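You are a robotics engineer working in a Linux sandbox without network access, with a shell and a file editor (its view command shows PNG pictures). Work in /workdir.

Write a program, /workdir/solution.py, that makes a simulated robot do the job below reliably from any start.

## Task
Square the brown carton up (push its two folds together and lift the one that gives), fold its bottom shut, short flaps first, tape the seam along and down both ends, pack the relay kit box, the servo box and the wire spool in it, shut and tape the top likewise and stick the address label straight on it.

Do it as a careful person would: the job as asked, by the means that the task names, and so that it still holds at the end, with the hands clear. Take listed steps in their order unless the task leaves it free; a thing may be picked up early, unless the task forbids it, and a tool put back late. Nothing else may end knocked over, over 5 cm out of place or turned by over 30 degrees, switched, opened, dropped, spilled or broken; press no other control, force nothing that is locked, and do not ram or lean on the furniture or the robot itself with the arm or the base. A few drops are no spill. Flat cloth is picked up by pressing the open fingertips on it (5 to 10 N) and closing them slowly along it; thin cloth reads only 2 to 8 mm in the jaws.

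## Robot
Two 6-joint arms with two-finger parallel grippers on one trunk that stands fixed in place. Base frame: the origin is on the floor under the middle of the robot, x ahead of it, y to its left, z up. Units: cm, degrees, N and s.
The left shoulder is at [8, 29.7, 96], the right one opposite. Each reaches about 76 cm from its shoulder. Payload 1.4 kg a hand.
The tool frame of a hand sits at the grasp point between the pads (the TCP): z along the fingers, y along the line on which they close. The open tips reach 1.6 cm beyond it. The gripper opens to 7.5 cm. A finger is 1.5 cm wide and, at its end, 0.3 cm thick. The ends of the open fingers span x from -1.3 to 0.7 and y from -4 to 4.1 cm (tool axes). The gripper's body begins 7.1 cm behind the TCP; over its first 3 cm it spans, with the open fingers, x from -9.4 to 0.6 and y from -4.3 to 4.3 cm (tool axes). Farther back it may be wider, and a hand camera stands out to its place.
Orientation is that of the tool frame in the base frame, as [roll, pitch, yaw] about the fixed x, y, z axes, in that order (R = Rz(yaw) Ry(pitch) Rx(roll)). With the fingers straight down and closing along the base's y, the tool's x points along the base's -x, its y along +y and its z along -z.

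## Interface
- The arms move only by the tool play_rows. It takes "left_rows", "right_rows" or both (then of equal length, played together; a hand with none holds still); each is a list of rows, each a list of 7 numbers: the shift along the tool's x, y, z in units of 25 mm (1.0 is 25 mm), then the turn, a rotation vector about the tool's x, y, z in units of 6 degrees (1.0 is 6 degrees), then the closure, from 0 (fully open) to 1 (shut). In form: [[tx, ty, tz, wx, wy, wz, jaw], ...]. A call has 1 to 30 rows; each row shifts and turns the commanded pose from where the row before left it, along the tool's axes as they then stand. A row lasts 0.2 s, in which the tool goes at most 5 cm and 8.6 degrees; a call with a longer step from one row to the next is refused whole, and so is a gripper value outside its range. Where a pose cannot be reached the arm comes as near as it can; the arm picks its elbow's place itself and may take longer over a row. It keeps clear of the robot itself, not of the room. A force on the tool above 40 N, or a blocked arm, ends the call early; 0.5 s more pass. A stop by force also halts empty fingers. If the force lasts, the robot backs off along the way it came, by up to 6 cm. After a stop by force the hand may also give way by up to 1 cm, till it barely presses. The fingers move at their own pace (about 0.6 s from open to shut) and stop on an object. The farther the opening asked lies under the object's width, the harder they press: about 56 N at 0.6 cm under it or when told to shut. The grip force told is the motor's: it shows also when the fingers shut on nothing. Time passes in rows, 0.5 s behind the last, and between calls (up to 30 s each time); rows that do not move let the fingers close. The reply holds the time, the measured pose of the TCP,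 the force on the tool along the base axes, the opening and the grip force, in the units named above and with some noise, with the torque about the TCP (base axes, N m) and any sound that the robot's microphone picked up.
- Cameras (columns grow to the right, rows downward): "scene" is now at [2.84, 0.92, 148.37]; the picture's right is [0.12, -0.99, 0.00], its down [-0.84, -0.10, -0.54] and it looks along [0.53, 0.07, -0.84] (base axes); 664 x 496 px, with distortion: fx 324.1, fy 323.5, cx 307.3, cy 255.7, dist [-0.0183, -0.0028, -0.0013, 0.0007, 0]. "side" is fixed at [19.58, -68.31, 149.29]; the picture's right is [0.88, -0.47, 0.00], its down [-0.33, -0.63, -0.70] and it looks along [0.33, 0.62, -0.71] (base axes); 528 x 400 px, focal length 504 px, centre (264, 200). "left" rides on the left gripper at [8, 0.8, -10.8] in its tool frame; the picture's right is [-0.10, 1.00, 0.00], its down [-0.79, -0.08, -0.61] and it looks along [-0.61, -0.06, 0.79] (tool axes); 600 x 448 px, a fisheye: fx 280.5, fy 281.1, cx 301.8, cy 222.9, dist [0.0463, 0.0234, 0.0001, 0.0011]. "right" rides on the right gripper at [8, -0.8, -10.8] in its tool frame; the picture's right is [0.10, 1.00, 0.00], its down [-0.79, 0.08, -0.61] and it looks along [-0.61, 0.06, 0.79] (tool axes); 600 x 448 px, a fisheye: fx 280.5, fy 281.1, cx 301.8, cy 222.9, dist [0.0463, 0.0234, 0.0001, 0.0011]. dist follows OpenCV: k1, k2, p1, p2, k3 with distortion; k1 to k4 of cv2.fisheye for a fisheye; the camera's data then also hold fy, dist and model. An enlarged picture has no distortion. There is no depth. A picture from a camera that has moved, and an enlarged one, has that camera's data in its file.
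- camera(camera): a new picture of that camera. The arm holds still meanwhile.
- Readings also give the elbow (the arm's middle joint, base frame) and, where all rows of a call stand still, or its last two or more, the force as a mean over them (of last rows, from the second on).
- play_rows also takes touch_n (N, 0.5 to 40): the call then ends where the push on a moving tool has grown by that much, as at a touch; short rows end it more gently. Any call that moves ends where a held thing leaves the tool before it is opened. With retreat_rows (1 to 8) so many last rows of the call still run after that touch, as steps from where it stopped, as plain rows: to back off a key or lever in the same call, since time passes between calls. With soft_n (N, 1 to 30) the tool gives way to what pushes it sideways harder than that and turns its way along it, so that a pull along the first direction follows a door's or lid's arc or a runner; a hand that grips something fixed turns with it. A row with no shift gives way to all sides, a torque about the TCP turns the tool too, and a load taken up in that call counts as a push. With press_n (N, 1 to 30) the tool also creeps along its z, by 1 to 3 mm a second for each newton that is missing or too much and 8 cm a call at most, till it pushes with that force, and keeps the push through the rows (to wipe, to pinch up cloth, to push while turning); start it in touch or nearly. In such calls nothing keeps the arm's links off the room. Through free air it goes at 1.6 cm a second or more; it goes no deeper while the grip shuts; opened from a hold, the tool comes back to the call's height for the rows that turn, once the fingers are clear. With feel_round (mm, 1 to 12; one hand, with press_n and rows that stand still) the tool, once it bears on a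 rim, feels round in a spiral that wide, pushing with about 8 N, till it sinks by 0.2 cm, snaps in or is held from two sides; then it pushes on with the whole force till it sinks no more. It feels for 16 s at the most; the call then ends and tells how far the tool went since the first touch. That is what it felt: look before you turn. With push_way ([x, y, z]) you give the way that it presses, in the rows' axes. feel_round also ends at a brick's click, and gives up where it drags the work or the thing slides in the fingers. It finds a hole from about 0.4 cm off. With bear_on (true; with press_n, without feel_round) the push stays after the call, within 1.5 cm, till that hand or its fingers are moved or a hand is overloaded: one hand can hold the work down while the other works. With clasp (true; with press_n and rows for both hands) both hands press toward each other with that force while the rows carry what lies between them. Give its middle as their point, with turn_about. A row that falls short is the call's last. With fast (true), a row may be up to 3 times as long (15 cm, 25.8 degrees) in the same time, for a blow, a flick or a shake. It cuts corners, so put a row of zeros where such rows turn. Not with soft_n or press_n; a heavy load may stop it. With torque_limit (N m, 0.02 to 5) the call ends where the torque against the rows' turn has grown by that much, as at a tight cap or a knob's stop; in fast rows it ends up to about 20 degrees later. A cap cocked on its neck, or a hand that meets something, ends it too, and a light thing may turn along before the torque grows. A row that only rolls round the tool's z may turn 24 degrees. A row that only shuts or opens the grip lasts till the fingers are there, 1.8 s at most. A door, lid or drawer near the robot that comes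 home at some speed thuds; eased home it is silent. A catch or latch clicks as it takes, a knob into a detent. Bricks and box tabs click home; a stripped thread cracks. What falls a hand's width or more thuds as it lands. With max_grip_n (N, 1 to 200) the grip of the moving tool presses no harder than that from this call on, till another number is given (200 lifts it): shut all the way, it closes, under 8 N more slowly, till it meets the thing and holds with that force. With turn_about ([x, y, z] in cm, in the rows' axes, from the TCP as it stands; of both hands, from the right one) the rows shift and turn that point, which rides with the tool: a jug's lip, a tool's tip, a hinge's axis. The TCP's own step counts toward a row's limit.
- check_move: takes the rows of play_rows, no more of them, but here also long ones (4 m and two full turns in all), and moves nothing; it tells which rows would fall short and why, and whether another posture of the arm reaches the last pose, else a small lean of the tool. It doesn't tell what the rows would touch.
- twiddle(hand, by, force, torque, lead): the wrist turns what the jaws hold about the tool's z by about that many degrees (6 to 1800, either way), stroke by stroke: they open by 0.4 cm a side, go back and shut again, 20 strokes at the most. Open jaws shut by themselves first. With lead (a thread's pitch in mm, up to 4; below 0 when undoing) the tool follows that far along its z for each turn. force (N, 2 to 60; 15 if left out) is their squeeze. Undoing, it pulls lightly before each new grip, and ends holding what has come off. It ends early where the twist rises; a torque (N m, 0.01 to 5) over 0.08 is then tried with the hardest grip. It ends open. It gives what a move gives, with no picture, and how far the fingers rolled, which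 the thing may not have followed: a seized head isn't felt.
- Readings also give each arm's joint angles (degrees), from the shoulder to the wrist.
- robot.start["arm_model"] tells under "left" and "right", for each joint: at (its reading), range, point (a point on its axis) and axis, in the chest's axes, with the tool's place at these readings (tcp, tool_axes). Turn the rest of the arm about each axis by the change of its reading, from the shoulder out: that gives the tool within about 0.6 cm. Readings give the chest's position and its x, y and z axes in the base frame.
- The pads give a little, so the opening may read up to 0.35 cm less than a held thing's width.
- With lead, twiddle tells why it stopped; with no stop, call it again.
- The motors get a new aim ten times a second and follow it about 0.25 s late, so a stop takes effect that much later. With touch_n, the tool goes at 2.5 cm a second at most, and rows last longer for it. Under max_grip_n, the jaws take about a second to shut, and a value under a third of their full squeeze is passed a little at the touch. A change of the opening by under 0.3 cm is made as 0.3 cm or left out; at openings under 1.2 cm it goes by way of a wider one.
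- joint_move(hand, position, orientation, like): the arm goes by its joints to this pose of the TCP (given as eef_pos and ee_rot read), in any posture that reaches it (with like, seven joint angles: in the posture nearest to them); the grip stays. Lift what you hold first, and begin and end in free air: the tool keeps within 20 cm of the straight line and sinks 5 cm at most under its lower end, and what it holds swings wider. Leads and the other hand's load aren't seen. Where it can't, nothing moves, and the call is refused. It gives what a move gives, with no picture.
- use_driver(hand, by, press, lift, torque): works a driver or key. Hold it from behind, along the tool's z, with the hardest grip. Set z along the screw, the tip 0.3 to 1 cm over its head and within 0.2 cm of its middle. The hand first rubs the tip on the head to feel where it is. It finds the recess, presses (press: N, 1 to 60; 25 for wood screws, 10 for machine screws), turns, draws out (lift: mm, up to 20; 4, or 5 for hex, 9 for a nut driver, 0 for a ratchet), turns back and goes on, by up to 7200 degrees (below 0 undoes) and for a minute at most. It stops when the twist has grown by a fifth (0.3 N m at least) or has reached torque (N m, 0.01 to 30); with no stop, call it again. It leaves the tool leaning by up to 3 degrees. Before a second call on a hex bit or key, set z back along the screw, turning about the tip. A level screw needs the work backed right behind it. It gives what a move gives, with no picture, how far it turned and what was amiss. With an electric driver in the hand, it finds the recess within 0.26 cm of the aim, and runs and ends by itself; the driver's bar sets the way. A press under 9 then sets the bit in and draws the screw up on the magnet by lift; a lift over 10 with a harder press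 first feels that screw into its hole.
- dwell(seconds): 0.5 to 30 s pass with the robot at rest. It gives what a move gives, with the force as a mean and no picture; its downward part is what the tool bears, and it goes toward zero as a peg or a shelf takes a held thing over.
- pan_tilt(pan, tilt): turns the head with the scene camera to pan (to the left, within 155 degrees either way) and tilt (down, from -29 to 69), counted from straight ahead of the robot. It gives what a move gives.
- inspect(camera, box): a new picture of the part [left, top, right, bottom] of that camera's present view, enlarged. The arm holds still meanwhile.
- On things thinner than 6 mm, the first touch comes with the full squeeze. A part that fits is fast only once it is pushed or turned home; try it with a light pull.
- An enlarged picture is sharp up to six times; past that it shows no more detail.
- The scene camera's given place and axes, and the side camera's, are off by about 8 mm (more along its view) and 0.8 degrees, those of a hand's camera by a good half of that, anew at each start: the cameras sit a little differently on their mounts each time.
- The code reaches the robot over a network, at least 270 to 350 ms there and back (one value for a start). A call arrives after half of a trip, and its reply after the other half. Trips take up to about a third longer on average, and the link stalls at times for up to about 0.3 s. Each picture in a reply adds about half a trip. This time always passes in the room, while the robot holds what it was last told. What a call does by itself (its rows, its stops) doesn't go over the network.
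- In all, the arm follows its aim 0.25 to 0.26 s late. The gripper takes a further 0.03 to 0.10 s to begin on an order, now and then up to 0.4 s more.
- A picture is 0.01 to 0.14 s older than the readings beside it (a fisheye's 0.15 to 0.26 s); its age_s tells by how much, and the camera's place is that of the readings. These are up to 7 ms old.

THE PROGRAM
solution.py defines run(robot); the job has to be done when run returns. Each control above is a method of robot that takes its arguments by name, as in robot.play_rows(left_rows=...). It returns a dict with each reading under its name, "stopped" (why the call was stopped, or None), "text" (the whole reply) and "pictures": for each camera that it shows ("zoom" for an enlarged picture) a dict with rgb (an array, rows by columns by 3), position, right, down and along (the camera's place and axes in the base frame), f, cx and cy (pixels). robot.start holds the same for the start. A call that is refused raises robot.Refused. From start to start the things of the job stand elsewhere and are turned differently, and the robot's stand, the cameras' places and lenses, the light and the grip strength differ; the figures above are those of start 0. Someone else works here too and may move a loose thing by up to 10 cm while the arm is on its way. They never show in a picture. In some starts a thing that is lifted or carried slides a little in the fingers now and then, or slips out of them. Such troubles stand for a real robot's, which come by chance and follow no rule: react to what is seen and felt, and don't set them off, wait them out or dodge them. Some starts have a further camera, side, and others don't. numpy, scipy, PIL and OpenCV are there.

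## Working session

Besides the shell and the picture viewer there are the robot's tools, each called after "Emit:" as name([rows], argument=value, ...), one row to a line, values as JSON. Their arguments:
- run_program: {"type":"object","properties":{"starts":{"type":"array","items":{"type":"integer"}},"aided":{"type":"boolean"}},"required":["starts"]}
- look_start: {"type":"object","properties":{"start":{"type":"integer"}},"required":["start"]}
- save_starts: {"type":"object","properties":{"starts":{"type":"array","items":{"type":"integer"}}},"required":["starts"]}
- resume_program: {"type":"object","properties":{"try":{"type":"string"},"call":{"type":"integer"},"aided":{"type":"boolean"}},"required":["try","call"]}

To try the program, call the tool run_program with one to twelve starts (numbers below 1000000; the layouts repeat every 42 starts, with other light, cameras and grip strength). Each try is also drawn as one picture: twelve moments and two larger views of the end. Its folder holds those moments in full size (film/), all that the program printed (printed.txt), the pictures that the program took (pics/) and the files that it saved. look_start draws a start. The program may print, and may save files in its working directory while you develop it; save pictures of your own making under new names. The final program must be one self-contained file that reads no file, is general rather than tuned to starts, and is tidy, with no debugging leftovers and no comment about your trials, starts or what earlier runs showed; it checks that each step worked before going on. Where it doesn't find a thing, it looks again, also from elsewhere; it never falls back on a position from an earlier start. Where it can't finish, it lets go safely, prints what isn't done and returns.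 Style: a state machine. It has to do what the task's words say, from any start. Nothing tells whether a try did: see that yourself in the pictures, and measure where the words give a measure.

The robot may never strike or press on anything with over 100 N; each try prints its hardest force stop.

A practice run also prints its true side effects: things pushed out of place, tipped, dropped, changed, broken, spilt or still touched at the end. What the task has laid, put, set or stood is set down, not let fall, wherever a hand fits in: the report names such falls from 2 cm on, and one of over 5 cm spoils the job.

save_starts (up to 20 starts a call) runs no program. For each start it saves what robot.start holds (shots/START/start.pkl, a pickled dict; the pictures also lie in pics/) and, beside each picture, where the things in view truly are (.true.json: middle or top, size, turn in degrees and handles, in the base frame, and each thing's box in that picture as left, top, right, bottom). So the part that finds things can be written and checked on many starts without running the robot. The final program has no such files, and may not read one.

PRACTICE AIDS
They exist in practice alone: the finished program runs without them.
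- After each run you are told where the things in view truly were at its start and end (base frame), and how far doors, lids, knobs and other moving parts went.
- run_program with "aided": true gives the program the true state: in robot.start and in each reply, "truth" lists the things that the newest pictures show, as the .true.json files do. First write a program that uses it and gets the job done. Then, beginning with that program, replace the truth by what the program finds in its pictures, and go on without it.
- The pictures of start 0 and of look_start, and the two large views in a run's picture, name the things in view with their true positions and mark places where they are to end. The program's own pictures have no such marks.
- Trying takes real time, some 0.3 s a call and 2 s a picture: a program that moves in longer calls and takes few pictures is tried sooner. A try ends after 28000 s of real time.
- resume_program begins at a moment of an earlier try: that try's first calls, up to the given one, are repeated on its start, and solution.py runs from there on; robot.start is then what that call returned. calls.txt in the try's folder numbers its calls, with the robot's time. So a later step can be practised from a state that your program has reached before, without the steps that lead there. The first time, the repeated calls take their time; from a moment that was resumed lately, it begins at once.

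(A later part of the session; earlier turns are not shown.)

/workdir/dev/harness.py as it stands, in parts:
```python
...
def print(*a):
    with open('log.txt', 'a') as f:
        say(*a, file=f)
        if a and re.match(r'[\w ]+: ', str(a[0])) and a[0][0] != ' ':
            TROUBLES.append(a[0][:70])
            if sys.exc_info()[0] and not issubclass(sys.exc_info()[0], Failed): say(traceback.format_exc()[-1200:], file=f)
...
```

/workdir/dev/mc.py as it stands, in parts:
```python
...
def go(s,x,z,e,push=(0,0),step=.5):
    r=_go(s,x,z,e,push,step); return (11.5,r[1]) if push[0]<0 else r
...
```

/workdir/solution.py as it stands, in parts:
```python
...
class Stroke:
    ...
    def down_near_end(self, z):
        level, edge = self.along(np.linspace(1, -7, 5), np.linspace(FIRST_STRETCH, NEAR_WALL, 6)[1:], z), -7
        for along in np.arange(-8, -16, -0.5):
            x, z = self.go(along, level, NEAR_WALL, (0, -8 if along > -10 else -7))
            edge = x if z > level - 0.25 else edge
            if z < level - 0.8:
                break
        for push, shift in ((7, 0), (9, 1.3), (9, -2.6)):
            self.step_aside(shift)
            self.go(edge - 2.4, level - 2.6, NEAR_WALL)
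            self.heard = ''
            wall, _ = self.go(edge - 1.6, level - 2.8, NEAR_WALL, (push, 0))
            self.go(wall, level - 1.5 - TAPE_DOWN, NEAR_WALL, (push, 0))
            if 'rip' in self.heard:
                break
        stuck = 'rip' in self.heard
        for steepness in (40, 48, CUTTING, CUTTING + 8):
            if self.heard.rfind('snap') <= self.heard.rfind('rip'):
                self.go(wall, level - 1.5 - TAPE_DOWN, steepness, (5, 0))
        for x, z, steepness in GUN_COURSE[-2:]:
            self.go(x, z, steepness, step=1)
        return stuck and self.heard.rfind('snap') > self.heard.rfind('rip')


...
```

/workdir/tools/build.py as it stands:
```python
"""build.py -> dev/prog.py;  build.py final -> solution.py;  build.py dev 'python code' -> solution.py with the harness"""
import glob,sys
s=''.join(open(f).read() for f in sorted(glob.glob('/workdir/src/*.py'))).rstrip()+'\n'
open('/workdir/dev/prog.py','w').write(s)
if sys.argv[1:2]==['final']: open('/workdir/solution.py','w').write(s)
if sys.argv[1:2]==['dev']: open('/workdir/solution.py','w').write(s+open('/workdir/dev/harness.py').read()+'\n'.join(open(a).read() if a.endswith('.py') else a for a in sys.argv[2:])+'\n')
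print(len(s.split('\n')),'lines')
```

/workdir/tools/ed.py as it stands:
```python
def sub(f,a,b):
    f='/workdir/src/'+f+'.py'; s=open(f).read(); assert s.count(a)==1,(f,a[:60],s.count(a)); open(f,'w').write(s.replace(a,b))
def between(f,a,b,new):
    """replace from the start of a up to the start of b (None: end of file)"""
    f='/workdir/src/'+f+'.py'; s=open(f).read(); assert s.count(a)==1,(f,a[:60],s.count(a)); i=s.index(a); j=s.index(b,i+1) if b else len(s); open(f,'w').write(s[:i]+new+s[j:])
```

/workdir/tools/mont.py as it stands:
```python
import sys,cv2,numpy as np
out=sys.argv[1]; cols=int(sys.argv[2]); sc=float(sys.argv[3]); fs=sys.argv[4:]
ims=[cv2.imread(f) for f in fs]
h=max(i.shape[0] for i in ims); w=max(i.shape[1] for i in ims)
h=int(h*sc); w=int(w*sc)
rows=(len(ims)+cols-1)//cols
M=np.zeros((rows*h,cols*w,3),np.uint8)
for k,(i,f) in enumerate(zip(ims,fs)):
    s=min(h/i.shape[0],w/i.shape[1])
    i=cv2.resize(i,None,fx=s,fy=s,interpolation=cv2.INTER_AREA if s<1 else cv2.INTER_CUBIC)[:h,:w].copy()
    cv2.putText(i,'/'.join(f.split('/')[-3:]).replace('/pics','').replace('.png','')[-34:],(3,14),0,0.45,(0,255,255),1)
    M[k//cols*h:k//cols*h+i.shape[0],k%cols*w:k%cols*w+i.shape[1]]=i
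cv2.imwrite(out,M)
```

View /workdir/view/m.png

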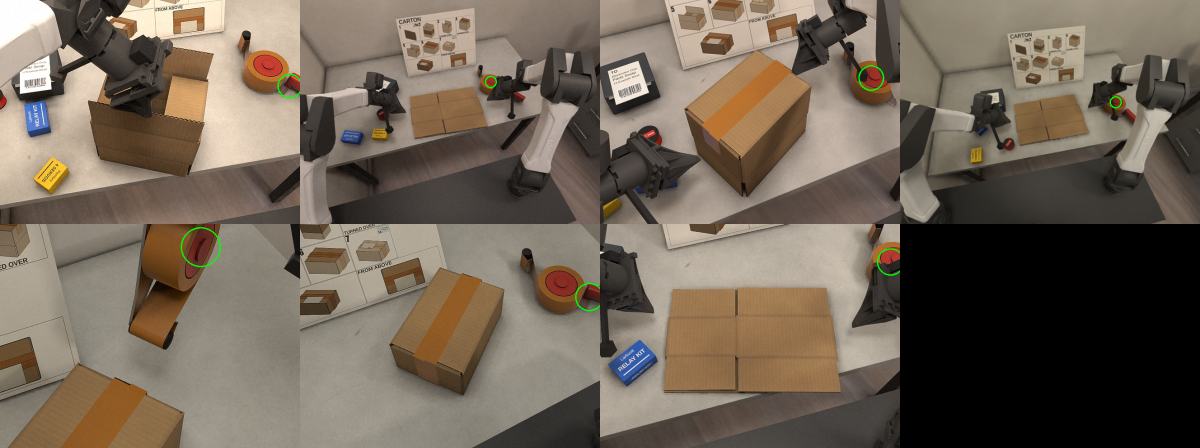

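```bash
cd /workdir; d=runs/076_start124; ls $d/pics | grep -E '^(6[0-4]).*png' | tr '\n' ' '; python3 tools/mont.py view/m.png 3 0.8 $d/film/08_1553s.png $d/pics/571_zoom.png $d/pics/586_zoom.png $(ls $d/pics/6[0-2]*png | head -3)
```

```text
625_zoom.png 627_scene.png 628_zoom.png 630_right.png 638_scene.png 639_zoom.png 641_zoom.png 
```

View /workdir/view/m.png

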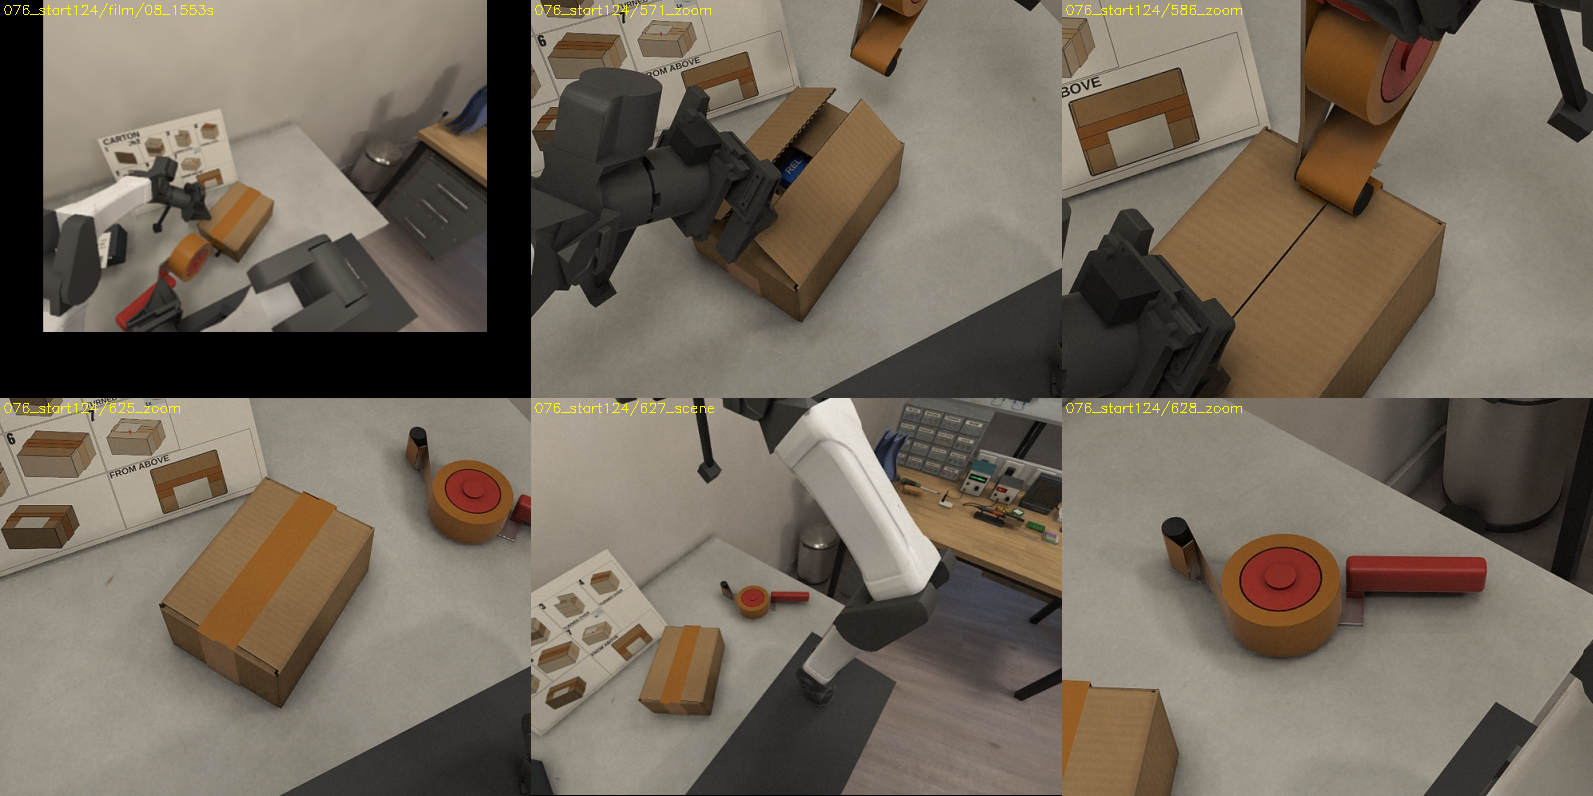

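```bash
cd /workdir; export PYTHONPATH=tools:$PYTHONPATH; python3 - <<'E'
from ed import *
sub('j_worker','''            self.go(x, z, steepness, step=1)
        return stuck''','''            self.go(x, z, steepness, step=0.6)
        return stuck''')
E
python3 tools/build.py; nproc; time NP=2 FAILS=3 timeout 400 python3 dev/mc.py never 1 1 4 2>&1 | tail; python3 tools/build.py final; python3 -m pyflakes solution.py; diff dev/solution_076.py solution.py | wc -l
```

```text
2638 lines
2
1_1 ok sq sq up S L L L t T (32s) up p p r p p r p p S L L L t P cpu61
4_1 ok sq sq sq sq up S L L L t T up p shift p p r p p r p p S L L L t P cpu66
2638 lines
42
real	1m8.274s
user	2m6.735s
sys	0m2.082s
python3.13: No module named pyflakes
```

```bash
cd /workdir; cp solution.py dev/solution_077.py; python3 -c "import ast;ast.parse(open('solution.py').read());print('ok')"; grep -n -i "truth\|open(" solution.py | head
```

```text
ok
```

Emit:
run_program(starts=[128,129,130,131,132,133,134,135,136,137,138,139])

```text
start 128: the program ran to its end; ended at 1839 s after 628 calls; force stops 0; side effects: none; picture: runs/077_start128/film.png
truly, at the start (base frame, cm): relay kit box middle [45.8, 27.1, 75.5], turned 157.0 degrees; brown carton inside top [48.2, -7.6, 81.8], turned -94.0 degrees; servo box middle [40.4, 9.1, 75.7], turned -84.0 degrees; wire spool middle [53.3, 16.7, 75.6], turned 79.0 degrees; address label middle [70.3, 13.2, 81.5], turned -68.0 degrees; brown carton left bottom flap middle [44.4, -4.3, 74.8], turned to 0.0 degrees (shut 90.0, open 0.0); brown carton front bottom flap middle [43.8, -7.3, 74.2], turned to 0.0 degrees (shut 90.0, open 0.0); brown carton back bottom flap middle [42.8, -22.3, 75.1], turned to 0.0 degrees (shut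 90.0, open 0.0); brown carton left wall middle [52.9, -4.9, 74.8], turned to 2.0 degrees (shut 90.0, open 0.0); brown carton back wall middle [51.7, -22.9, 75.1], turned to 178.0 degrees (shut 90.0, open 0.0); brown carton right wall middle [51.4, -25.9, 74.4], turned to 2.0 degrees (shut 90.0, open 0.0); brown carton left top flap middle [61.4, -5.5, 74.8], turned to 0.0 degrees (shut 90.0, open 0.0); brown carton front top flap middle [61.5, -8.5, 74.2], turned to 0.0 degrees (shut 90.0, open 0.0); brown carton back top flap middle [60.5, -23.5, 75.1], turned to 0.0 degrees (shut 90.0, open 0.0)
truly, at the end (base frame, cm): brown carton middle [51.2, -8.5, 79.2], turned -40.0 degrees; relay kit box middle [53.0, -15.5, 76.2], turned -43.0 degrees; brown carton inside top [46.3, -14.4, 74.8], turned -40.0 degrees; servo box middle [43.4, -16.6, 76.3], turned -43.0 degrees; wire spool middle [47.1, -10.7, 76.2], turned -53.0 degrees; address label middle [47.6, -12.0, 84.5], turned -128.0 degrees
truly, parts that move: brown carton left bottom flap turns from 90 (shut) to 0 (open) degrees: 0 at the start, 0 to 141.8 on the way, 89.7 at the end; brown carton front bottom flap turns from 90 (shut) to 0 (open) degrees: 0 at the start, -1.5 to 90.3 on the way, 90 at the end; brown carton back bottom flap turns from 90 (shut) to 0 (open) degrees: 0 at the start, -13.5 to 90.3 on the way, 90 at the end; brown carton left wall turns from 90 (shut) to 0 (open) degrees: 2 at the start, 2 to 135 on the way, 89 at the end; brown carton back wall turns from 90 (shut) to 0 (open) degrees: 178 at the start, 45 to 178 on the way, 91 at the end; brown carton right wall turns from 90 (shut) to 0 (open) degrees: 2 at the start, 2 to 135 on the way, 89 at the end; brown carton left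 top flap turns from 90 (shut) to 0 (open) degrees: 0 at the start, -0.7 to 140.5 on the way, 90 at the end; brown carton front top flap turns from 90 (shut) to 0 (open) degrees: 0 at the start, -11.4 to 90.3 on the way, 90.3 at the end
pick: the relay kit box is not where it was
pick: there is no room to work on the carton
Done: the label is 3 degrees off the seam.

start 129: the program ran to its end; ended at 1645 s after 587 calls; force stops 0; side effects: none; picture: runs/077_start129/film.png
truly, at the start (base frame, cm): brown carton middle [45.5, 3.5, 74.2], turned -97.0 degrees; relay kit box middle [53.6, 25.4, 75.5], turned -114.0 degrees; brown carton inside top [41.0, 4.0, 81.8], turned -97.0 degrees; servo box middle [43.3, 26.2, 75.7], turned 38.0 degrees; wire spool middle [65.6, 20.5, 75.6], turned 3.0 degrees; address label middle [64.7, 8.6, 81.5], turned -79.0 degrees; brown carton left bottom flap middle [37.4, 7.4, 74.8], turned to 0.0 degrees (shut 90.0, open 0.0); brown carton left wall middle [45.8, 6.5, 74.8], turned to 2.0 degrees (shut 90.0, open 0.0); brown carton front bottom flap middle [36.6, 4.5, 74.2], turned to 0.0 degrees (shut 90.0, open 0.0); red tape gun middle [54.5, -42.8, 76.9], turned 19.0 degrees; brown carton left top flap middle [54.3, 5.5, 74.8], turned to 0.0 degrees (shut 90.0, open 0.0); brown carton right bottom flap middle [35.0, -13.4, 74.4], turned to -0.0 degrees (shut 90.0, open 0.0); brown carton front top flap middle [54.3, 2.5, 74.2], turned to 0.0 degrees (shut 90.0, open 0.0); brown carton right wall middle [43.4, -14.4, 74.4], turned to 2.0 degrees (shut 90.0, open 0.0); brown carton back bottom flap middle [34.9, -10.4, 75.1], turned to 0.0 degrees (shut 90.0, open 0.0); brown carton back wall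 middle [43.8, -11.4, 75.1], turned to 178.0 degrees (shut 90.0, open 0.0)
truly, at the end (base frame, cm): brown carton middle [46.1, -5.9, 79.2], turned -43.0 degrees; relay kit box middle [47.5, -12.6, 76.2], turned 137.0 degrees; servo box middle [37.2, -14.0, 76.3], turned -44.0 degrees; wire spool middle [42.0, -7.7, 76.2], turned 93.0 degrees; address label middle [39.5, -13.3, 84.5], turned -133.0 degrees
truly, parts that move: brown carton left bottom flap turns from 90 (shut) to 0 (open) degrees: 0 at the start, -0.5 to 147.9 on the way, 89.7 at the end; brown carton left wall turns from 90 (shut) to 0 (open) degrees: 2 at the start, 2 to 135 on the way, 88.1 at the end; brown carton front bottom flap turns from 90 (shut) to 0 (open) degrees: 0 at the start, -3.5 to 90.3 on the way, 90 at the end; brown carton left top flap turns from 90 (shut) to 0 (open) degrees: 0 at the start, -1.3 to 146.2 on the way, 90 at the end; brown carton right bottom flap turns from 90 (shut) to 0 (open) degrees: -0 at the start, -0 to 146 on the way, 89.7 at the end; brown carton front top flap turns from 90 (shut) to 0 (open) degrees: 0 at the start, -18.9 to 90.3 on the way, 90.3 at the end; brown carton right wall turns from 90 (shut) to 0 (open) degrees: 2 at the start, 2 to 135 on the way, 88.1 at the end; brown carton back bottom flap turns from 90 (shut) to 0 (open) degrees: 0 at the start, -13 to 90.3 on the way, 90 at the end
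pick: the relay kit box is not where it was
Done: the label is 0 degrees off the seam.

start 130: the program ran to its end; ended at 1625 s after 556 calls; force stops 0; side effects: none; picture: runs/077_start130/film.png
truly, at the start (base frame, cm): brown carton middle [35.7, -1.9, 74.2], turned -77.0 degrees; relay kit box middle [44.3, 20.9, 75.5], turned 175.0 degrees; brown carton inside top [31.3, -2.9, 81.8], turned -77.0 degrees; servo box middle [42.4, 31.6, 75.7], turned -139.0 degrees; wire spool middle [30.0, 36.4, 75.6], turned 130.0 degrees; address label middle [55.3, 20.8, 81.5], turned -96.0 degrees; brown carton left bottom flap middle [26.8, -0.8, 74.8], turned to 0.0 degrees (shut 90.0, open 0.0); brown carton front bottom flap middle [27.0, -3.9, 74.2], turned to 0.0 degrees (shut 90.0, open 0.0); brown carton left wall middle [35.0, 1.0, 74.8], turned to 2.0 degrees (shut 90.0, open 0.0); brown carton back bottom flap middle [30.3, -18.5, 75.1], turned to 0.0 degrees (shut 90.0, open 0.0); brown carton left top flap middle [43.3, 2.9, 74.8], turned to 0.0 degrees (shut 90.0, open 0.0); brown carton front top flap middle [44.4, 0.0, 74.2], turned to 0.0 degrees (shut 90.0, open 0.0); brown carton back wall middle [39.0, -16.5, 75.1], turned to 178.0 degrees (shut 90.0, open 0.0); brown carton right bottom flap middle [31.3, -21.3, 74.4], turned to -0.0 degrees (shut 90.0, open 0.0); brown carton right wall middle [39.6, -19.5, 74.4], turned to 2.0 degrees (shut 90.0, open 0.0); brown carton back top flap middle [47.6, -14.6, 75.1], turned to 0.0 degrees (shut 90.0, open 0.0)
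truly, at the end (base frame, cm): brown carton middle [50.1, -10.0, 79.2], turned -47.0 degrees; relay kit box middle [51.2, -17.4, 76.2], turned 131.0 degrees; brown carton inside top [44.5, -15.3, 74.8], turned -47.0 degrees; servo box middle [42.6, -19.0, 76.3], turned -45.0 degrees; wire spool middle [46.0, -11.3, 76.2], turned 90.0 degrees; address label middle [46.2, -13.4, 84.5], turned -137.0 degrees
truly, parts that move: brown carton left bottom flap turns from 90 (shut) to 0 (open) degrees: 0 at the start, -1.4 to 151.4 on the way, 89.7 at the end; brown carton front bottom flap turns from 90 (shut) to 0 (open) degrees: 0 at the start, 0 to 90.4 on the way, 90 at the end; brown carton left wall turns from 90 (shut) to 0 (open) degrees: 2 at the start, 2 to 135 on the way, 88.2 at the end; brown carton back bottom flap turns from 90 (shut) to 0 (open) degrees: 0 at the start, -16.9 to 90.4 on the way, 90 at the end; brown carton left top flap turns from 90 (shut) to 0 (open) degrees: 0 at the start, -1.4 to 144.2 on the way, 90 at the end; brown carton front top flap turns from 90 (shut) to 0 (open) degrees: 0 at the start, -16.3 to 90.3 on the way, 90.3 at the end; brown carton back wall turns from 90 (shut) to 0 (open) degrees: 178 at the start, 45 to 178 on the way, 91.8 at the end; brown carton right bottom flap turns from 90 (shut) to 0 (open) degrees: -0 at the start, -0.4 to 146.4 on the way, 89.7 at the end
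Done: the label is 0 degrees off the seam.

start 131: the program ran to its end; ended at 1787 s after 623 calls; force stops 0; side effects: none; picture: runs/077_start131/film.png
truly, at the start (base frame, cm): brown carton middle [46.3, -11.7, 74.2], turned -82.0 degrees; relay kit box middle [52.6, 6.3, 75.5], turned -44.0 degrees; brown carton inside top [41.9, -12.3, 81.8], turned -82.0 degrees; servo box middle [38.4, 14.6, 75.7], turned 168.0 degrees; wire spool middle [55.4, 21.5, 75.6], turned 42.0 degrees; address label middle [65.9, 10.1, 81.5], turned -86.0 degrees; brown carton left bottom flap middle [37.5, -9.9, 74.8], turned to 0.0 degrees (shut 90.0, open 0.0); brown carton front bottom flap middle [37.6, -13.0, 74.2], turned to 0.0 degrees (shut 90.0, open 0.0); brown carton left wall middle [45.9, -8.7, 74.8], turned to 2.0 degrees (shut 90.0, open 0.0); brown carton back bottom flap middle [39.7, -27.8, 75.1], turned to 0.0 degrees (shut 90.0, open 0.0); brown carton right bottom flap middle [40.5, -30.7, 74.4], turned to -0.0 degrees (shut 90.0, open 0.0); brown carton back wall middle [48.5, -26.5, 75.1], turned to 178.0 degrees (shut 90.0, open 0.0); brown carton left top flap middle [54.3, -7.5, 74.8], turned to 0.0 degrees (shut 90.0, open 0.0); brown carton front top flap middle [55.1, -10.4, 74.2], turned to 0.0 degrees (shut 90.0, open 0.0); brown carton right wall middle [48.9, -29.6, 74.4], turned to 2.0 degrees (shut 90.0, open 0.0); brown carton back top flap middle [57.3, -25.3, 75.1], turned to 0.0 degrees (shut 90.0, open 0.0)
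truly, at the end (base frame, cm): brown carton middle [48.8, -6.8, 79.2], turned -46.0 degrees; relay kit box middle [50.0, -14.0, 76.2], turned -51.0 degrees; brown carton inside top [43.3, -12.1, 74.8], turned -46.0 degrees; servo box middle [39.9, -14.3, 76.3], turned 134.0 degrees; wire spool middle [43.7, -6.9, 76.3], turned -73.0 degrees; address label middle [45.5, -10.0, 84.5], turned -135.0 degrees
truly, parts that move: brown carton left bottom flap turns from 90 (shut) to 0 (open) degrees: 0 at the start, 0 to 147.9 on the way, 89.7 at the end; brown carton front bottom flap turns from 90 (shut) to 0 (open) degrees: 0 at the start, -3.4 to 90.4 on the way, 90 at the end; brown carton left wall turns from 90 (shut) to 0 (open) degrees: 2 at the start, 2 to 134.5 on the way, 88.4 at the end; brown carton back bottom flap turns from 90 (shut) to 0 (open) degrees: 0 at the start, -16.2 to 90.4 on the way, 90 at the end; brown carton right bottom flap turns from 90 (shut) to 0 (open) degrees: -0 at the start, -0.2 to 150.5 on the way, 89.7 at the end; brown carton back wall turns from 90 (shut) to 0 (open) degrees: 178 at the start, 45.5 to 178 on the way, 91.6 at the end; brown carton left top flap turns from 90 (shut) to 0 (open) degrees: 0 at the start, -0.5 to 141.2 on the way, 90 at the end; brown carton front top flap turns from 90 (shut) to 0 (open) degrees: 0 at the start, -15.4 to 90.3 on the way, 90.3 at the end
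put: the relay kit box has slipped from the hand
put: the servo box has slipped from the hand
Done: the label is 1 degrees off the seam.

start 132: the program ran to its end; ended at 1549 s after 534 calls; force stops 0; side effects: none; picture: runs/077_start132/film.png
truly, at the start (base frame, cm): brown carton middle [39.8, -11.9, 74.2], turned -85.0 degrees; relay kit box middle [35.6, 9.4, 75.5], turned -119.0 degrees; brown carton inside top [35.4, -12.2, 81.8], turned -85.0 degrees; servo box middle [33.6, 20.0, 75.7], turned -40.0 degrees; wire spool middle [49.1, 29.8, 75.6], turned 53.0 degrees; address label middle [51.0, 12.8, 81.5], turned -74.0 degrees; brown carton left bottom flap middle [31.1, -9.6, 74.8], turned to 0.0 degrees (shut 90.0, open 0.0); brown carton front bottom flap middle [31.0, -12.6, 74.2], turned to 0.0 degrees (shut 90.0, open 0.0); brown carton left wall middle [39.6, -8.9, 74.8], turned to 2.0 degrees (shut 90.0, open 0.0); brown carton back bottom flap middle [32.2, -27.5, 75.1], turned to 0.0 degrees (shut 90.0, open 0.0); brown carton left top flap middle [48.0, -8.2, 74.8], turned to 0.0 degrees (shut 90.0, open 0.0); label feeder middle [53.5, 13.5, 77.7], turned -74.0 degrees; brown carton back wall middle [41.0, -26.8, 75.1], turned to 178.0 degrees (shut 90.0, open 0.0); brown carton right bottom flap middle [32.8, -30.5, 74.4], turned to -0.0 degrees (shut 90.0, open 0.0); brown carton front top flap middle [48.7, -11.1, 74.2], turned to 0.0 degrees (shut 90.0, open 0.0); brown carton right wall middle [41.3, -29.8, 74.4], turned to 2.0 degrees (shut 90.0, open 0.0)
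truly, at the end (base frame, cm): brown carton middle [50.5, -5.7, 79.2], turned -42.0 degrees; relay kit box middle [52.8, -12.5, 76.2], turned 134.0 degrees; brown carton inside top [45.4, -11.4, 74.8], turned -42.0 degrees; servo box middle [41.6, -14.2, 76.3], turned -43.0 degrees; wire spool middle [47.0, -6.7, 76.2], turned 18.0 degrees; address label middle [47.2, -9.3, 84.5], turned -132.0 degrees
truly, parts that move: brown carton left bottom flap turns from 90 (shut) to 0 (open) degrees: 0 at the start, -0.9 to 148.3 on the way, 89.7 at the end; brown carton front bottom flap turns from 90 (shut) to 0 (open) degrees: 0 at the start, -1.1 to 90.3 on the way, 90 at the end; brown carton left wall turns from 90 (shut) to 0 (open) degrees: 2 at the start, 2 to 134.9 on the way, 88.4 at the end; brown carton back bottom flap turns from 90 (shut) to 0 (open) degrees: 0 at the start, -18.7 to 90.3 on the way, 90 at the end; brown carton left top flap turns from 90 (shut) to 0 (open) degrees: 0 at the start, -1.1 to 138.9 on the way, 90 at the end; brown carton back wall turns from 90 (shut) to 0 (open) degrees: 178 at the start, 45.1 to 178 on the way, 91.6 at the end; brown carton right bottom flap turns from 90 (shut) to 0 (open) degrees: -0 at the start, -0 to 147.5 on the way, 89.7 at the end; brown carton front top flap turns from 90 (shut) to 0 (open) degrees: 0 at the start, -16.2 to 90.3 on the way, 90.3 at the end
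Done: the label is 0 degrees off the seam.

start 133: the program ran to its end; ended at 1637 s after 581 calls; force stops 0; side effects: none; picture: runs/077_start133/film.png
truly, at the start (base frame, cm): relay kit box middle [53.0, 24.8, 75.5], turned -142.0 degrees; brown carton inside top [52.7, -8.6, 81.8], turned 173.0 degrees; servo box middle [39.2, 9.6, 75.7], turned -47.0 degrees; wire spool middle [29.7, 13.5, 75.6], turned 159.0 degrees; address label middle [55.5, 12.5, 81.5], turned -90.0 degrees; brown carton right wall middle [34.2, -10.7, 74.4], turned to 2.0 degrees (shut 90.0, open 0.0); brown carton back wall middle [37.2, -11.1, 75.1], turned to 178.0 degrees (shut 90.0, open 0.0); brown carton back bottom flap middle [38.4, -2.3, 75.1], turned to 0.0 degrees (shut 90.0, open 0.0); brown carton right top flap middle [33.2, -19.1, 74.4], turned to -0.0 degrees (shut 90.0, open 0.0); brown carton right bottom flap middle [35.3, -2.3, 74.4], turned to -0.0 degrees (shut 90.0, open 0.0); label feeder middle [58.1, 12.5, 77.7], turned -90.0 degrees; brown carton back top flap middle [36.1, -19.9, 75.1], turned to 0.0 degrees (shut 90.0, open 0.0); brown carton front bottom flap middle [53.3, -4.2, 74.2], turned to 0.0 degrees (shut 90.0, open 0.0); brown carton left bottom flap middle [56.2, -5.0, 74.8], turned to 0.0 degrees (shut 90.0, open 0.0); brown carton front top flap middle [51.0, -21.8, 74.2], turned to 0.0 degrees (shut 90.0, open 0.0); brown carton left wall middle [55.1, -13.4, 74.8], turned to 2.0 degrees (shut 90.0, open 0.0)
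truly, at the end (base frame, cm): brown carton middle [50.5, -6.2, 79.2], turned -43.0 degrees; relay kit box middle [52.1, -13.6, 76.2], turned -49.0 degrees; brown carton inside top [45.3, -11.9, 74.8], turned -43.0 degrees; servo box middle [42.2, -13.8, 76.3], turned -47.0 degrees; wire spool middle [46.7, -7.2, 76.2], turned 90.0 degrees; address label middle [47.0, -9.8, 84.5], turned -132.0 degrees
truly, parts that move: brown carton right wall turns from 90 (shut) to 0 (open) degrees: 2 at the start, 2 to 135 on the way, 88.2 at the end; brown carton back wall turns from 90 (shut) to 0 (open) degrees: 178 at the start, 45 to 178 on the way, 91.8 at the end; brown carton back bottom flap turns from 90 (shut) to 0 (open) degrees: 0 at the start, -13.5 to 90.3 on the way, 90 at the end; brown carton right top flap turns from 90 (shut) to 0 (open) degrees: -0 at the start, -0.4 to 143.8 on the way, 90 at the end; brown carton right bottom flap turns from 90 (shut) to 0 (open) degrees: -0 at the start, -0.1 to 148.4 on the way, 89.7 at the end; brown carton back top flap turns from 90 (shut) to 0 (open) degrees: 0 at the start, -0.8 to 90.3 on the way, 89.9 at the end; brown carton front bottom flap turns from 90 (shut) to 0 (open) degrees: 0 at the start, -1.5 to 90.3 on the way, 90 at the end; brown carton left bottom flap turns from 90 (shut) to 0 (open) degrees: 0 at the start, -0.1 to 146.7 on the way, 89.7 at the end
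pick: the servo box is not where it was
Done: the label is 0 degrees off the seam.

start 134: the program ran to its end; ended at 1698 s after 592 calls; force stops 0; side effects: none; picture: runs/077_start134/film.png
truly, at the start (base frame, cm): relay kit box middle [46.5, 14.0, 75.5], turned 72.0 degrees; brown carton inside top [46.5, -6.1, 81.8], turned -105.0 degrees; servo box middle [53.6, 24.2, 75.7], turned -90.0 degrees; wire spool middle [38.3, 12.6, 75.6], turned 82.0 degrees; address label middle [68.0, 14.7, 81.5], turned -96.0 degrees; brown carton back bottom flap middle [38.4, -19.5, 75.1], turned to 0.0 degrees (shut 90.0, open 0.0); brown carton front bottom flap middle [42.2, -5.0, 74.2], turned to 0.0 degrees (shut 90.0, open 0.0); brown carton left bottom flap middle [43.4, -2.2, 74.8], turned to 0.0 degrees (shut 90.0, open 0.0); brown carton right bottom flap middle [38.0, -22.5, 74.4], turned to -0.0 degrees (shut 90.0, open 0.0); brown carton back wall middle [47.0, -21.8, 75.1], turned to 178.0 degrees (shut 90.0, open 0.0); brown carton left wall middle [51.6, -4.4, 74.8], turned to 2.0 degrees (shut 90.0, open 0.0); brown carton right wall middle [46.2, -24.7, 74.4], turned to 2.0 degrees (shut 90.0, open 0.0); brown carton back top flap middle [55.6, -24.0, 75.1], turned to 0.0 degrees (shut 90.0, open 0.0); brown carton left top flap middle [59.8, -6.5, 74.8], turned to 0.0 degrees (shut 90.0, open 0.0); brown carton front top flap middle [59.4, -9.5, 74.2], turned to 0.0 degrees (shut 90.0, open 0.0); brown carton right top flap middle [54.5, -26.8, 74.4], turned to -0.0 degrees (shut 90.0, open 0.0)
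truly, at the end (base frame, cm): brown carton middle [53.7, -2.9, 79.2], turned -36.0 degrees; relay kit box middle [55.6, -10.0, 76.2], turned 139.0 degrees; brown carton inside top [49.2, -9.1, 74.8], turned -36.0 degrees; servo box middle [48.2, -13.2, 76.3], turned -36.0 degrees; wire spool middle [49.4, -4.9, 76.2], turned -9.0 degrees; address label middle [47.7, -11.2, 84.5], turned -126.0 degrees
truly, parts that move: brown carton back bottom flap turns from 90 (shut) to 0 (open) degrees: 0 at the start, -10.8 to 90.3 on the way, 90 at the end; brown carton front bottom flap turns from 90 (shut) to 0 (open) degrees: 0 at the start, -1.8 to 90.3 on the way, 90 at the end; brown carton left bottom flap turns from 90 (shut) to 0 (open) degrees: 0 at the start, -1.6 to 144.7 on the way, 89.7 at the end; brown carton right bottom flap turns from 90 (shut) to 0 (open) degrees: -0 at the start, -0 to 147.9 on the way, 89.7 at the end; brown carton back wall turns from 90 (shut) to 0 (open) degrees: 178 at the start, 45 to 178 on the way, 91.7 at the end; brown carton left wall turns from 90 (shut) to 0 (open) degrees: 2 at the start, 2 to 135 on the way, 88.3 at the end; brown carton right wall turns from 90 (shut) to 0 (open) degrees: 2 at the start, 2 to 135 on the way, 88.3 at the end; brown carton back top flap turns from 90 (shut) to 0 (open) degrees: 0 at the start, -1.8 to 90.3 on the way, 90 at the end
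Done: the label is 0 degrees off the seam.

start 135: the program ran to its end; ended at 233 s after 158 calls; force stops 0; side effects: none; picture: runs/077_start135/film.png
truly, at the start (base frame, cm): relay kit box middle [7.1, 47.0, 75.5], turned -60.0 degrees; brown carton inside top [44.4, 29.7, 81.8], turned -53.0 degrees; servo box middle [21.8, 30.8, 75.7], turned 42.0 degrees; wire spool middle [21.8, 45.7, 75.6], turned 102.0 degrees; address label middle [35.1, 53.1, 81.5], turned -54.0 degrees; brown carton left bottom flap middle [39.4, 29.6, 74.8], turned to 0.0 degrees (shut 90.0, open 0.0); brown carton front bottom flap middle [40.9, 27.0, 74.2], turned to 0.0 degrees (shut 90.0, open 0.0); brown carton left wall middle [46.1, 34.8, 74.8], turned to 2.0 degrees (shut 90.0, open 0.0); label feeder middle [37.2, 54.7, 77.7], turned -54.0 degrees; brown carton left top flap middle [52.9, 40.0, 74.8], turned to 0.0 degrees (shut 90.0, open 0.0); brown carton back bottom flap middle [50.0, 15.1, 75.1], turned to 0.0 degrees (shut 90.0, open 0.0); brown carton right bottom flap middle [52.1, 12.9, 74.4], turned to -0.0 degrees (shut 90.0, open 0.0); brown carton front top flap middle [55.0, 37.8, 74.2], turned to 0.0 degrees (shut 90.0, open 0.0); brown carton back wall middle [57.1, 20.5, 75.1], turned to 178.0 degrees (shut 90.0, open 0.0); brown carton right wall middle [58.9, 18.1, 74.4], turned to 2.0 degrees (shut 90.0, open 0.0); brown carton back top flap middle [64.1, 25.9, 75.1], turned to 0.0 degrees (shut 90.0, open 0.0)
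truly, at the end (base frame, cm): relay kit box middle [7.1, 47.0, 75.5], turned -60.0 degrees; brown carton inside top [44.4, 29.7, 81.8], turned -53.0 degrees; servo box middle [21.8, 30.8, 75.7], turned 42.0 degrees; wire spool middle [21.8, 45.7, 75.6], turned 102.0 degrees; address label middle [35.1, 53.1, 81.5], turned -54.0 degrees
truly, parts that move: brown carton left bottom flap turns from 90 (shut) to 0 (open) degrees: 0 at the start, 0 to 0 on the way, 0 at the end; brown carton front bottom flap turns from 90 (shut) to 0 (open) degrees: 0 at the start, 0 to 0 on the way, 0 at the end; brown carton left wall turns from 90 (shut) to 0 (open) degrees: 2 at the start, 2 to 2 on the way, 2 at the end; brown carton left top flap turns from 90 (shut) to 0 (open) degrees: 0 at the start, 0 to 0 on the way, 0 at the end; brown carton back bottom flap turns from 90 (shut) to 0 (open) degrees: 0 at the start, 0 to 0 on the way, 0 at the end; brown carton right bottom flap turns from 90 (shut) to 0 (open) degrees: -0 at the start, -0 to -0 on the way, -0 at the end; brown carton front top flap turns from 90 (shut) to 0 (open) degrees: 0 at the start, 0 to 0 on the way, 0 at the end; brown carton back wall turns from 90 (shut) to 0 (open) degrees: 178 at the start, 178 to 178 on the way, 178 at the end
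survey: the relay kit box is not to be seen
survey: the relay kit box is not to be seen
survey: the relay kit box is not to be seen
survey: the relay kit box is not to be seen
Not done: the step "survey" and those after it.

start 136: the program ran to its end; ended at 1547 s after 541 calls; force stops 2, the hardest at 56 N; side effects: none; picture: runs/077_start136/film.png
truly, at the start (base frame, cm): brown carton middle [37.9, -4.9, 74.2], turned -85.0 degrees; relay kit box middle [44.9, 36.7, 75.5], turned 142.0 degrees; brown carton inside top [33.5, -5.2, 81.8], turned -85.0 degrees; servo box middle [36.4, 17.6, 75.7], turned 147.0 degrees; wire spool middle [47.2, 18.3, 75.6], turned 147.0 degrees; address label middle [56.6, 14.5, 81.5], turned -99.0 degrees; brown carton left bottom flap middle [29.2, -2.6, 74.8], turned to 0.0 degrees (shut 90.0, open 0.0); brown carton front bottom flap middle [29.1, -5.6, 74.2], turned to 0.0 degrees (shut 90.0, open 0.0); brown carton left wall middle [37.7, -1.9, 74.8], turned to 2.0 degrees (shut 90.0, open 0.0); brown carton back bottom flap middle [30.4, -20.6, 75.1], turned to 0.0 degrees (shut 90.0, open 0.0); brown carton back wall middle [39.2, -19.8, 75.1], turned to 178.0 degrees (shut 90.0, open 0.0); brown carton left top flap middle [46.1, -1.1, 74.8], turned to 0.0 degrees (shut 90.0, open 0.0); brown carton front top flap middle [46.8, -4.1, 74.2], turned to 0.0 degrees (shut 90.0, open 0.0); brown carton back top flap middle [48.1, -19.0, 75.1], turned to 0.0 degrees (shut 90.0, open 0.0); label feeder middle [59.2, 14.1, 77.7], turned -99.0 degrees; red tape gun middle [43.7, -43.4, 76.9], turned 12.0 degrees
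truly, at the end (base frame, cm): brown carton middle [49.5, -10.1, 79.2], turned -46.0 degrees; relay kit box middle [50.2, -17.0, 76.2], turned -49.0 degrees; brown carton inside top [44.0, -15.5, 74.8], turned -46.0 degrees; servo box middle [40.5, -17.7, 76.3], turned 134.0 degrees; wire spool middle [45.3, -11.4, 76.2], turned 134.0 degrees; address label middle [45.3, -13.7, 84.5], turned -136.0 degrees
truly, parts that move: brown carton left bottom flap turns from 90 (shut) to 0 (open) degrees: 0 at the start, 0 to 147.8 on the way, 89.7 at the end; brown carton front bottom flap turns from 90 (shut) to 0 (open) degrees: 0 at the start, -3 to 90.3 on the way, 90 at the end; brown carton left wall turns from 90 (shut) to 0 (open) degrees: 2 at the start, 2 to 134.4 on the way, 88.5 at the end; brown carton back bottom flap turns from 90 (shut) to 0 (open) degrees: 0 at the start, -15.1 to 90.3 on the way, 90 at the end; brown carton back wall turns from 90 (shut) to 0 (open) degrees: 178 at the start, 45.6 to 178 on the way, 91.5 at the end; brown carton left top flap turns from 90 (shut) to 0 (open) degrees: 0 at the start, -2.5 to 141.9 on the way, 90 at the end; brown carton front top flap turns from 90 (shut) to 0 (open) degrees: 0 at the start, -12.8 to 90.3 on the way, 90.3 at the end; brown carton back top flap turns from 90 (shut) to 0 (open) degrees: 0 at the start, -2.4 to 90.3 on the way, 89.9 at the end
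Done: the label is 0 degrees off the seam.

start 137: the program ran to its end; ended at 1481 s after 539 calls; force stops 0; side effects: none; picture: runs/077_start137/film.png
truly, at the start (base frame, cm): brown carton middle [44.5, -8.5, 74.2], turned -90.0 degrees; relay kit box middle [50.6, 24.2, 75.5], turned -28.0 degrees; brown carton inside top [40.0, -8.5, 81.8], turned -90.0 degrees; servo box middle [30.6, 17.1, 75.7], turned 8.0 degrees; wire spool middle [39.3, 26.0, 75.6], turned 77.0 degrees; address label middle [55.5, 12.5, 81.5], turned -90.0 degrees; brown carton left bottom flap middle [36.0, -5.5, 74.8], turned to 0.0 degrees (shut 90.0, open 0.0); brown carton front bottom flap middle [35.6, -8.5, 74.2], turned to 0.0 degrees (shut 90.0, open 0.0); brown carton left wall middle [44.5, -5.5, 74.8], turned to 2.0 degrees (shut 90.0, open 0.0); brown carton back bottom flap middle [35.6, -23.5, 75.1], turned to 0.0 degrees (shut 90.0, open 0.0); brown carton back wall middle [44.5, -23.5, 75.1], turned to 178.0 degrees (shut 90.0, open 0.0); brown carton right bottom flap middle [36.0, -26.5, 74.4], turned to -0.0 degrees (shut 90.0, open 0.0); brown carton left top flap middle [53.0, -5.5, 74.8], turned to 0.0 degrees (shut 90.0, open 0.0); brown carton front top flap middle [53.4, -8.5, 74.2], turned to 0.0 degrees (shut 90.0, open 0.0); brown carton right wall middle [44.5, -26.5, 74.4], turned to 2.0 degrees (shut 90.0, open 0.0); brown carton back top flap middle [53.4, -23.5, 75.1], turned to 0.0 degrees (shut 90.0, open 0.0)
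truly, at the end (base frame, cm): brown carton middle [49.8, -6.1, 79.2], turned -42.0 degrees; relay kit box middle [51.6, -13.1, 76.2], turned -46.0 degrees; brown carton inside top [44.6, -11.8, 74.8], turned -42.0 degrees; servo box middle [42.8, -15.3, 76.2], turned 141.0 degrees; wire spool middle [46.0, -7.6, 76.2], turned 40.0 degrees; address label middle [42.9, -13.7, 84.5], turned -133.0 degrees
truly, parts that move: brown carton left bottom flap turns from 90 (shut) to 0 (open) degrees: 0 at the start, -1.1 to 148 on the way, 89.7 at the end; brown carton front bottom flap turns from 90 (shut) to 0 (open) degrees: 0 at the start, -0.4 to 90.4 on the way, 90 at the end; brown carton left wall turns from 90 (shut) to 0 (open) degrees: 2 at the start, 2 to 135 on the way, 87.7 at the end; brown carton back bottom flap turns from 90 (shut) to 0 (open) degrees: 0 at the start, -18.5 to 90.4 on the way, 90 at the end; brown carton back wall turns from 90 (shut) to 0 (open) degrees: 178 at the start, 45 to 178 on the way, 92.3 at the end; brown carton right bottom flap turns from 90 (shut) to 0 (open) degrees: -0 at the start, -0 to 151.4 on the way, 89.7 at the end; brown carton left top flap turns from 90 (shut) to 0 (open) degrees: 0 at the start, -0.7 to 143.1 on the way, 90 at the end; brown carton front top flap turns from 90 (shut) to 0 (open) degrees: 0 at the start, -19.8 to 90.3 on the way, 90.3 at the end
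Done: the label is 0 degrees off the seam.

start 138: the program ran to its end; ended at 1613 s after 570 calls; force stops 0; side effects: none; picture: runs/077_start138/film.png
truly, at the start (base frame, cm): brown carton middle [43.9, -11.0, 74.2], turned -100.0 degrees; relay kit box middle [42.3, 8.5, 75.5], turned 26.0 degrees; brown carton inside top [39.5, -10.3, 81.8], turned -100.0 degrees; servo box middle [52.2, 24.3, 75.7], turned 37.0 degrees; wire spool middle [41.9, 27.2, 75.6], turned -21.0 degrees; address label middle [64.6, 12.4, 81.5], turned -99.0 degrees; brown carton back bottom flap middle [32.5, -24.3, 75.1], turned to 0.0 degrees (shut 90.0, open 0.0); brown carton front bottom flap middle [35.1, -9.5, 74.2], turned to 0.0 degrees (shut 90.0, open 0.0); brown carton back wall middle [41.3, -25.8, 75.1], turned to 178.0 degrees (shut 90.0, open 0.0); brown carton left bottom flap middle [36.0, -6.6, 74.8], turned to 0.0 degrees (shut 90.0, open 0.0); brown carton left wall middle [44.4, -8.1, 74.8], turned to 2.0 degrees (shut 90.0, open 0.0); brown carton back top flap middle [50.0, -27.3, 75.1], turned to 0.0 degrees (shut 90.0, open 0.0); brown carton front top flap middle [52.6, -12.6, 74.2], turned to 0.0 degrees (shut 90.0, open 0.0); brown carton left top flap middle [52.7, -9.5, 74.8], turned to 0.0 degrees (shut 90.0, open 0.0); label feeder middle [67.2, 12.1, 77.7], turned -99.0 degrees; red tape gun middle [52.8, -49.4, 76.9], turned 24.0 degrees
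truly, at the end (base frame, cm): brown carton middle [40.7, -18.5, 79.2], turned 140.0 degrees; relay kit box middle [47.2, -18.8, 76.2], turned -42.0 degrees; brown carton inside top [45.6, -12.6, 74.8], turned 140.0 degrees; servo box middle [48.8, -10.5, 76.3], turned 138.0 degrees; wire spool middle [40.9, -14.0, 76.2], turned -79.0 degrees; address label middle [47.1, -9.9, 84.6], turned -130.0 degrees
truly, parts that move: brown carton back bottom flap turns from 90 (shut) to 0 (open) degrees: 0 at the start, -14.2 to 90.4 on the way, 90 at the end; brown carton front bottom flap turns from 90 (shut) to 0 (open) degrees: 0 at the start, -0.8 to 90.4 on the way, 90 at the end; brown carton back wall turns from 90 (shut) to 0 (open) degrees: 178 at the start, 45 to 178 on the way, 92.3 at the end; brown carton left bottom flap turns from 90 (shut) to 0 (open) degrees: 0 at the start, 0 to 146.7 on the way, 89.7 at the end; brown carton left wall turns from 90 (shut) to 0 (open) degrees: 2 at the start, 2 to 135 on the way, 87.7 at the end; brown carton back top flap turns from 90 (shut) to 0 (open) degrees: 0 at the start, -1 to 90.3 on the way, 90.2 at the end; brown carton front top flap turns from 90 (shut) to 0 (open) degrees: 0 at the start, -17.9 to 90.3 on the way, 90.2 at the end; brown carton left top flap turns from 90 (shut) to 0 (open) degrees: 0 at the start, -0.6 to 142.7 on the way, 89.9 at the end
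Done: the label is 1 degrees off the seam.

start 139: the program ran to its end; ended at 1646 s after 582 calls; force stops 2, the hardest at 49 N; side effects: none; picture: runs/077_start139/film.png
truly, at the start (base frame, cm): brown carton middle [39.5, -8.5, 74.2], turned -90.0 degrees; relay kit box middle [41.1, 7.5, 75.5], turned 4.0 degrees; brown carton inside top [35.0, -8.5, 81.8], turned -90.0 degrees; servo box middle [33.0, 30.2, 75.7], turned -107.0 degrees; wire spool middle [28.6, 5.9, 75.6], turned 111.0 degrees; address label middle [50.5, 12.5, 81.5], turned -90.0 degrees; brown carton front bottom flap middle [30.6, -8.5, 74.2], turned to 0.0 degrees (shut 90.0, open 0.0); brown carton left bottom flap middle [31.0, -5.5, 74.8], turned to 0.0 degrees (shut 90.0, open 0.0); brown carton back bottom flap middle [30.6, -23.5, 75.1], turned to 0.0 degrees (shut 90.0, open 0.0); brown carton left wall middle [39.5, -5.5, 74.8], turned to 2.0 degrees (shut 90.0, open 0.0); brown carton back wall middle [39.5, -23.5, 75.1], turned to 178.0 degrees (shut 90.0, open 0.0); brown carton right bottom flap middle [31.0, -26.5, 74.4], turned to -0.0 degrees (shut 90.0, open 0.0); brown carton right wall middle [39.5, -26.5, 74.4], turned to 2.0 degrees (shut 90.0, open 0.0); brown carton left top flap middle [48.0, -5.5, 74.8], turned to 0.0 degrees (shut 90.0, open 0.0); brown carton front top flap middle [48.4, -8.5, 74.2], turned to 0.0 degrees (shut 90.0, open 0.0); brown carton back top flap middle [48.4, -23.5, 75.1], turned to 0.0 degrees (shut 90.0, open 0.0)
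truly, at the end (base frame, cm): brown carton middle [49.9, -10.1, 79.2], turned -49.0 degrees; relay kit box middle [43.6, -8.5, 76.2], turned 127.0 degrees; brown carton inside top [44.1, -15.1, 74.8], turned -49.0 degrees; servo box middle [40.0, -16.9, 76.3], turned 129.0 degrees; wire spool middle [47.5, -15.0, 76.2], turned -179.0 degrees; address label middle [45.9, -13.3, 84.5], turned -139.0 degrees
truly, parts that move: brown carton front bottom flap turns from 90 (shut) to 0 (open) degrees: 0 at the start, -1.5 to 90.4 on the way, 90 at the end; brown carton left bottom flap turns from 90 (shut) to 0 (open) degrees: 0 at the start, 0 to 146.2 on the way, 89.7 at the end; brown carton back bottom flap turns from 90 (shut) to 0 (open) degrees: 0 at the start, -13.7 to 90.4 on the way, 90 at the end; brown carton left wall turns from 90 (shut) to 0 (open) degrees: 2 at the start, 2 to 135 on the way, 88.2 at the end; brown carton back wall turns from 90 (shut) to 0 (open) degrees: 178 at the start, 45 to 178 on the way, 91.8 at the end; brown carton right bottom flap turns from 90 (shut) to 0 (open) degrees: -0 at the start, -0 to 149.6 on the way, 89.7 at the end; brown carton right wall turns from 90 (shut) to 0 (open) degrees: 2 at the start, 2 to 135 on the way, 88.2 at the end; brown carton left top flap turns from 90 (shut) to 0 (open) degrees: 0 at the start, -1.8 to 141.4 on the way, 90 at the end
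Done: the label is 1 degrees off the seam.
```

```bash
cd /workdir; f=""; for s in 128 129 130 131 132 133 134 136 137 138 139; do f="$f $(ls runs/077_start$s/pics/*zoom.png | tail -1)"; done; python3 tools/mont.py view/m.png 4 0.62 $f
```

```text
(no output)
```

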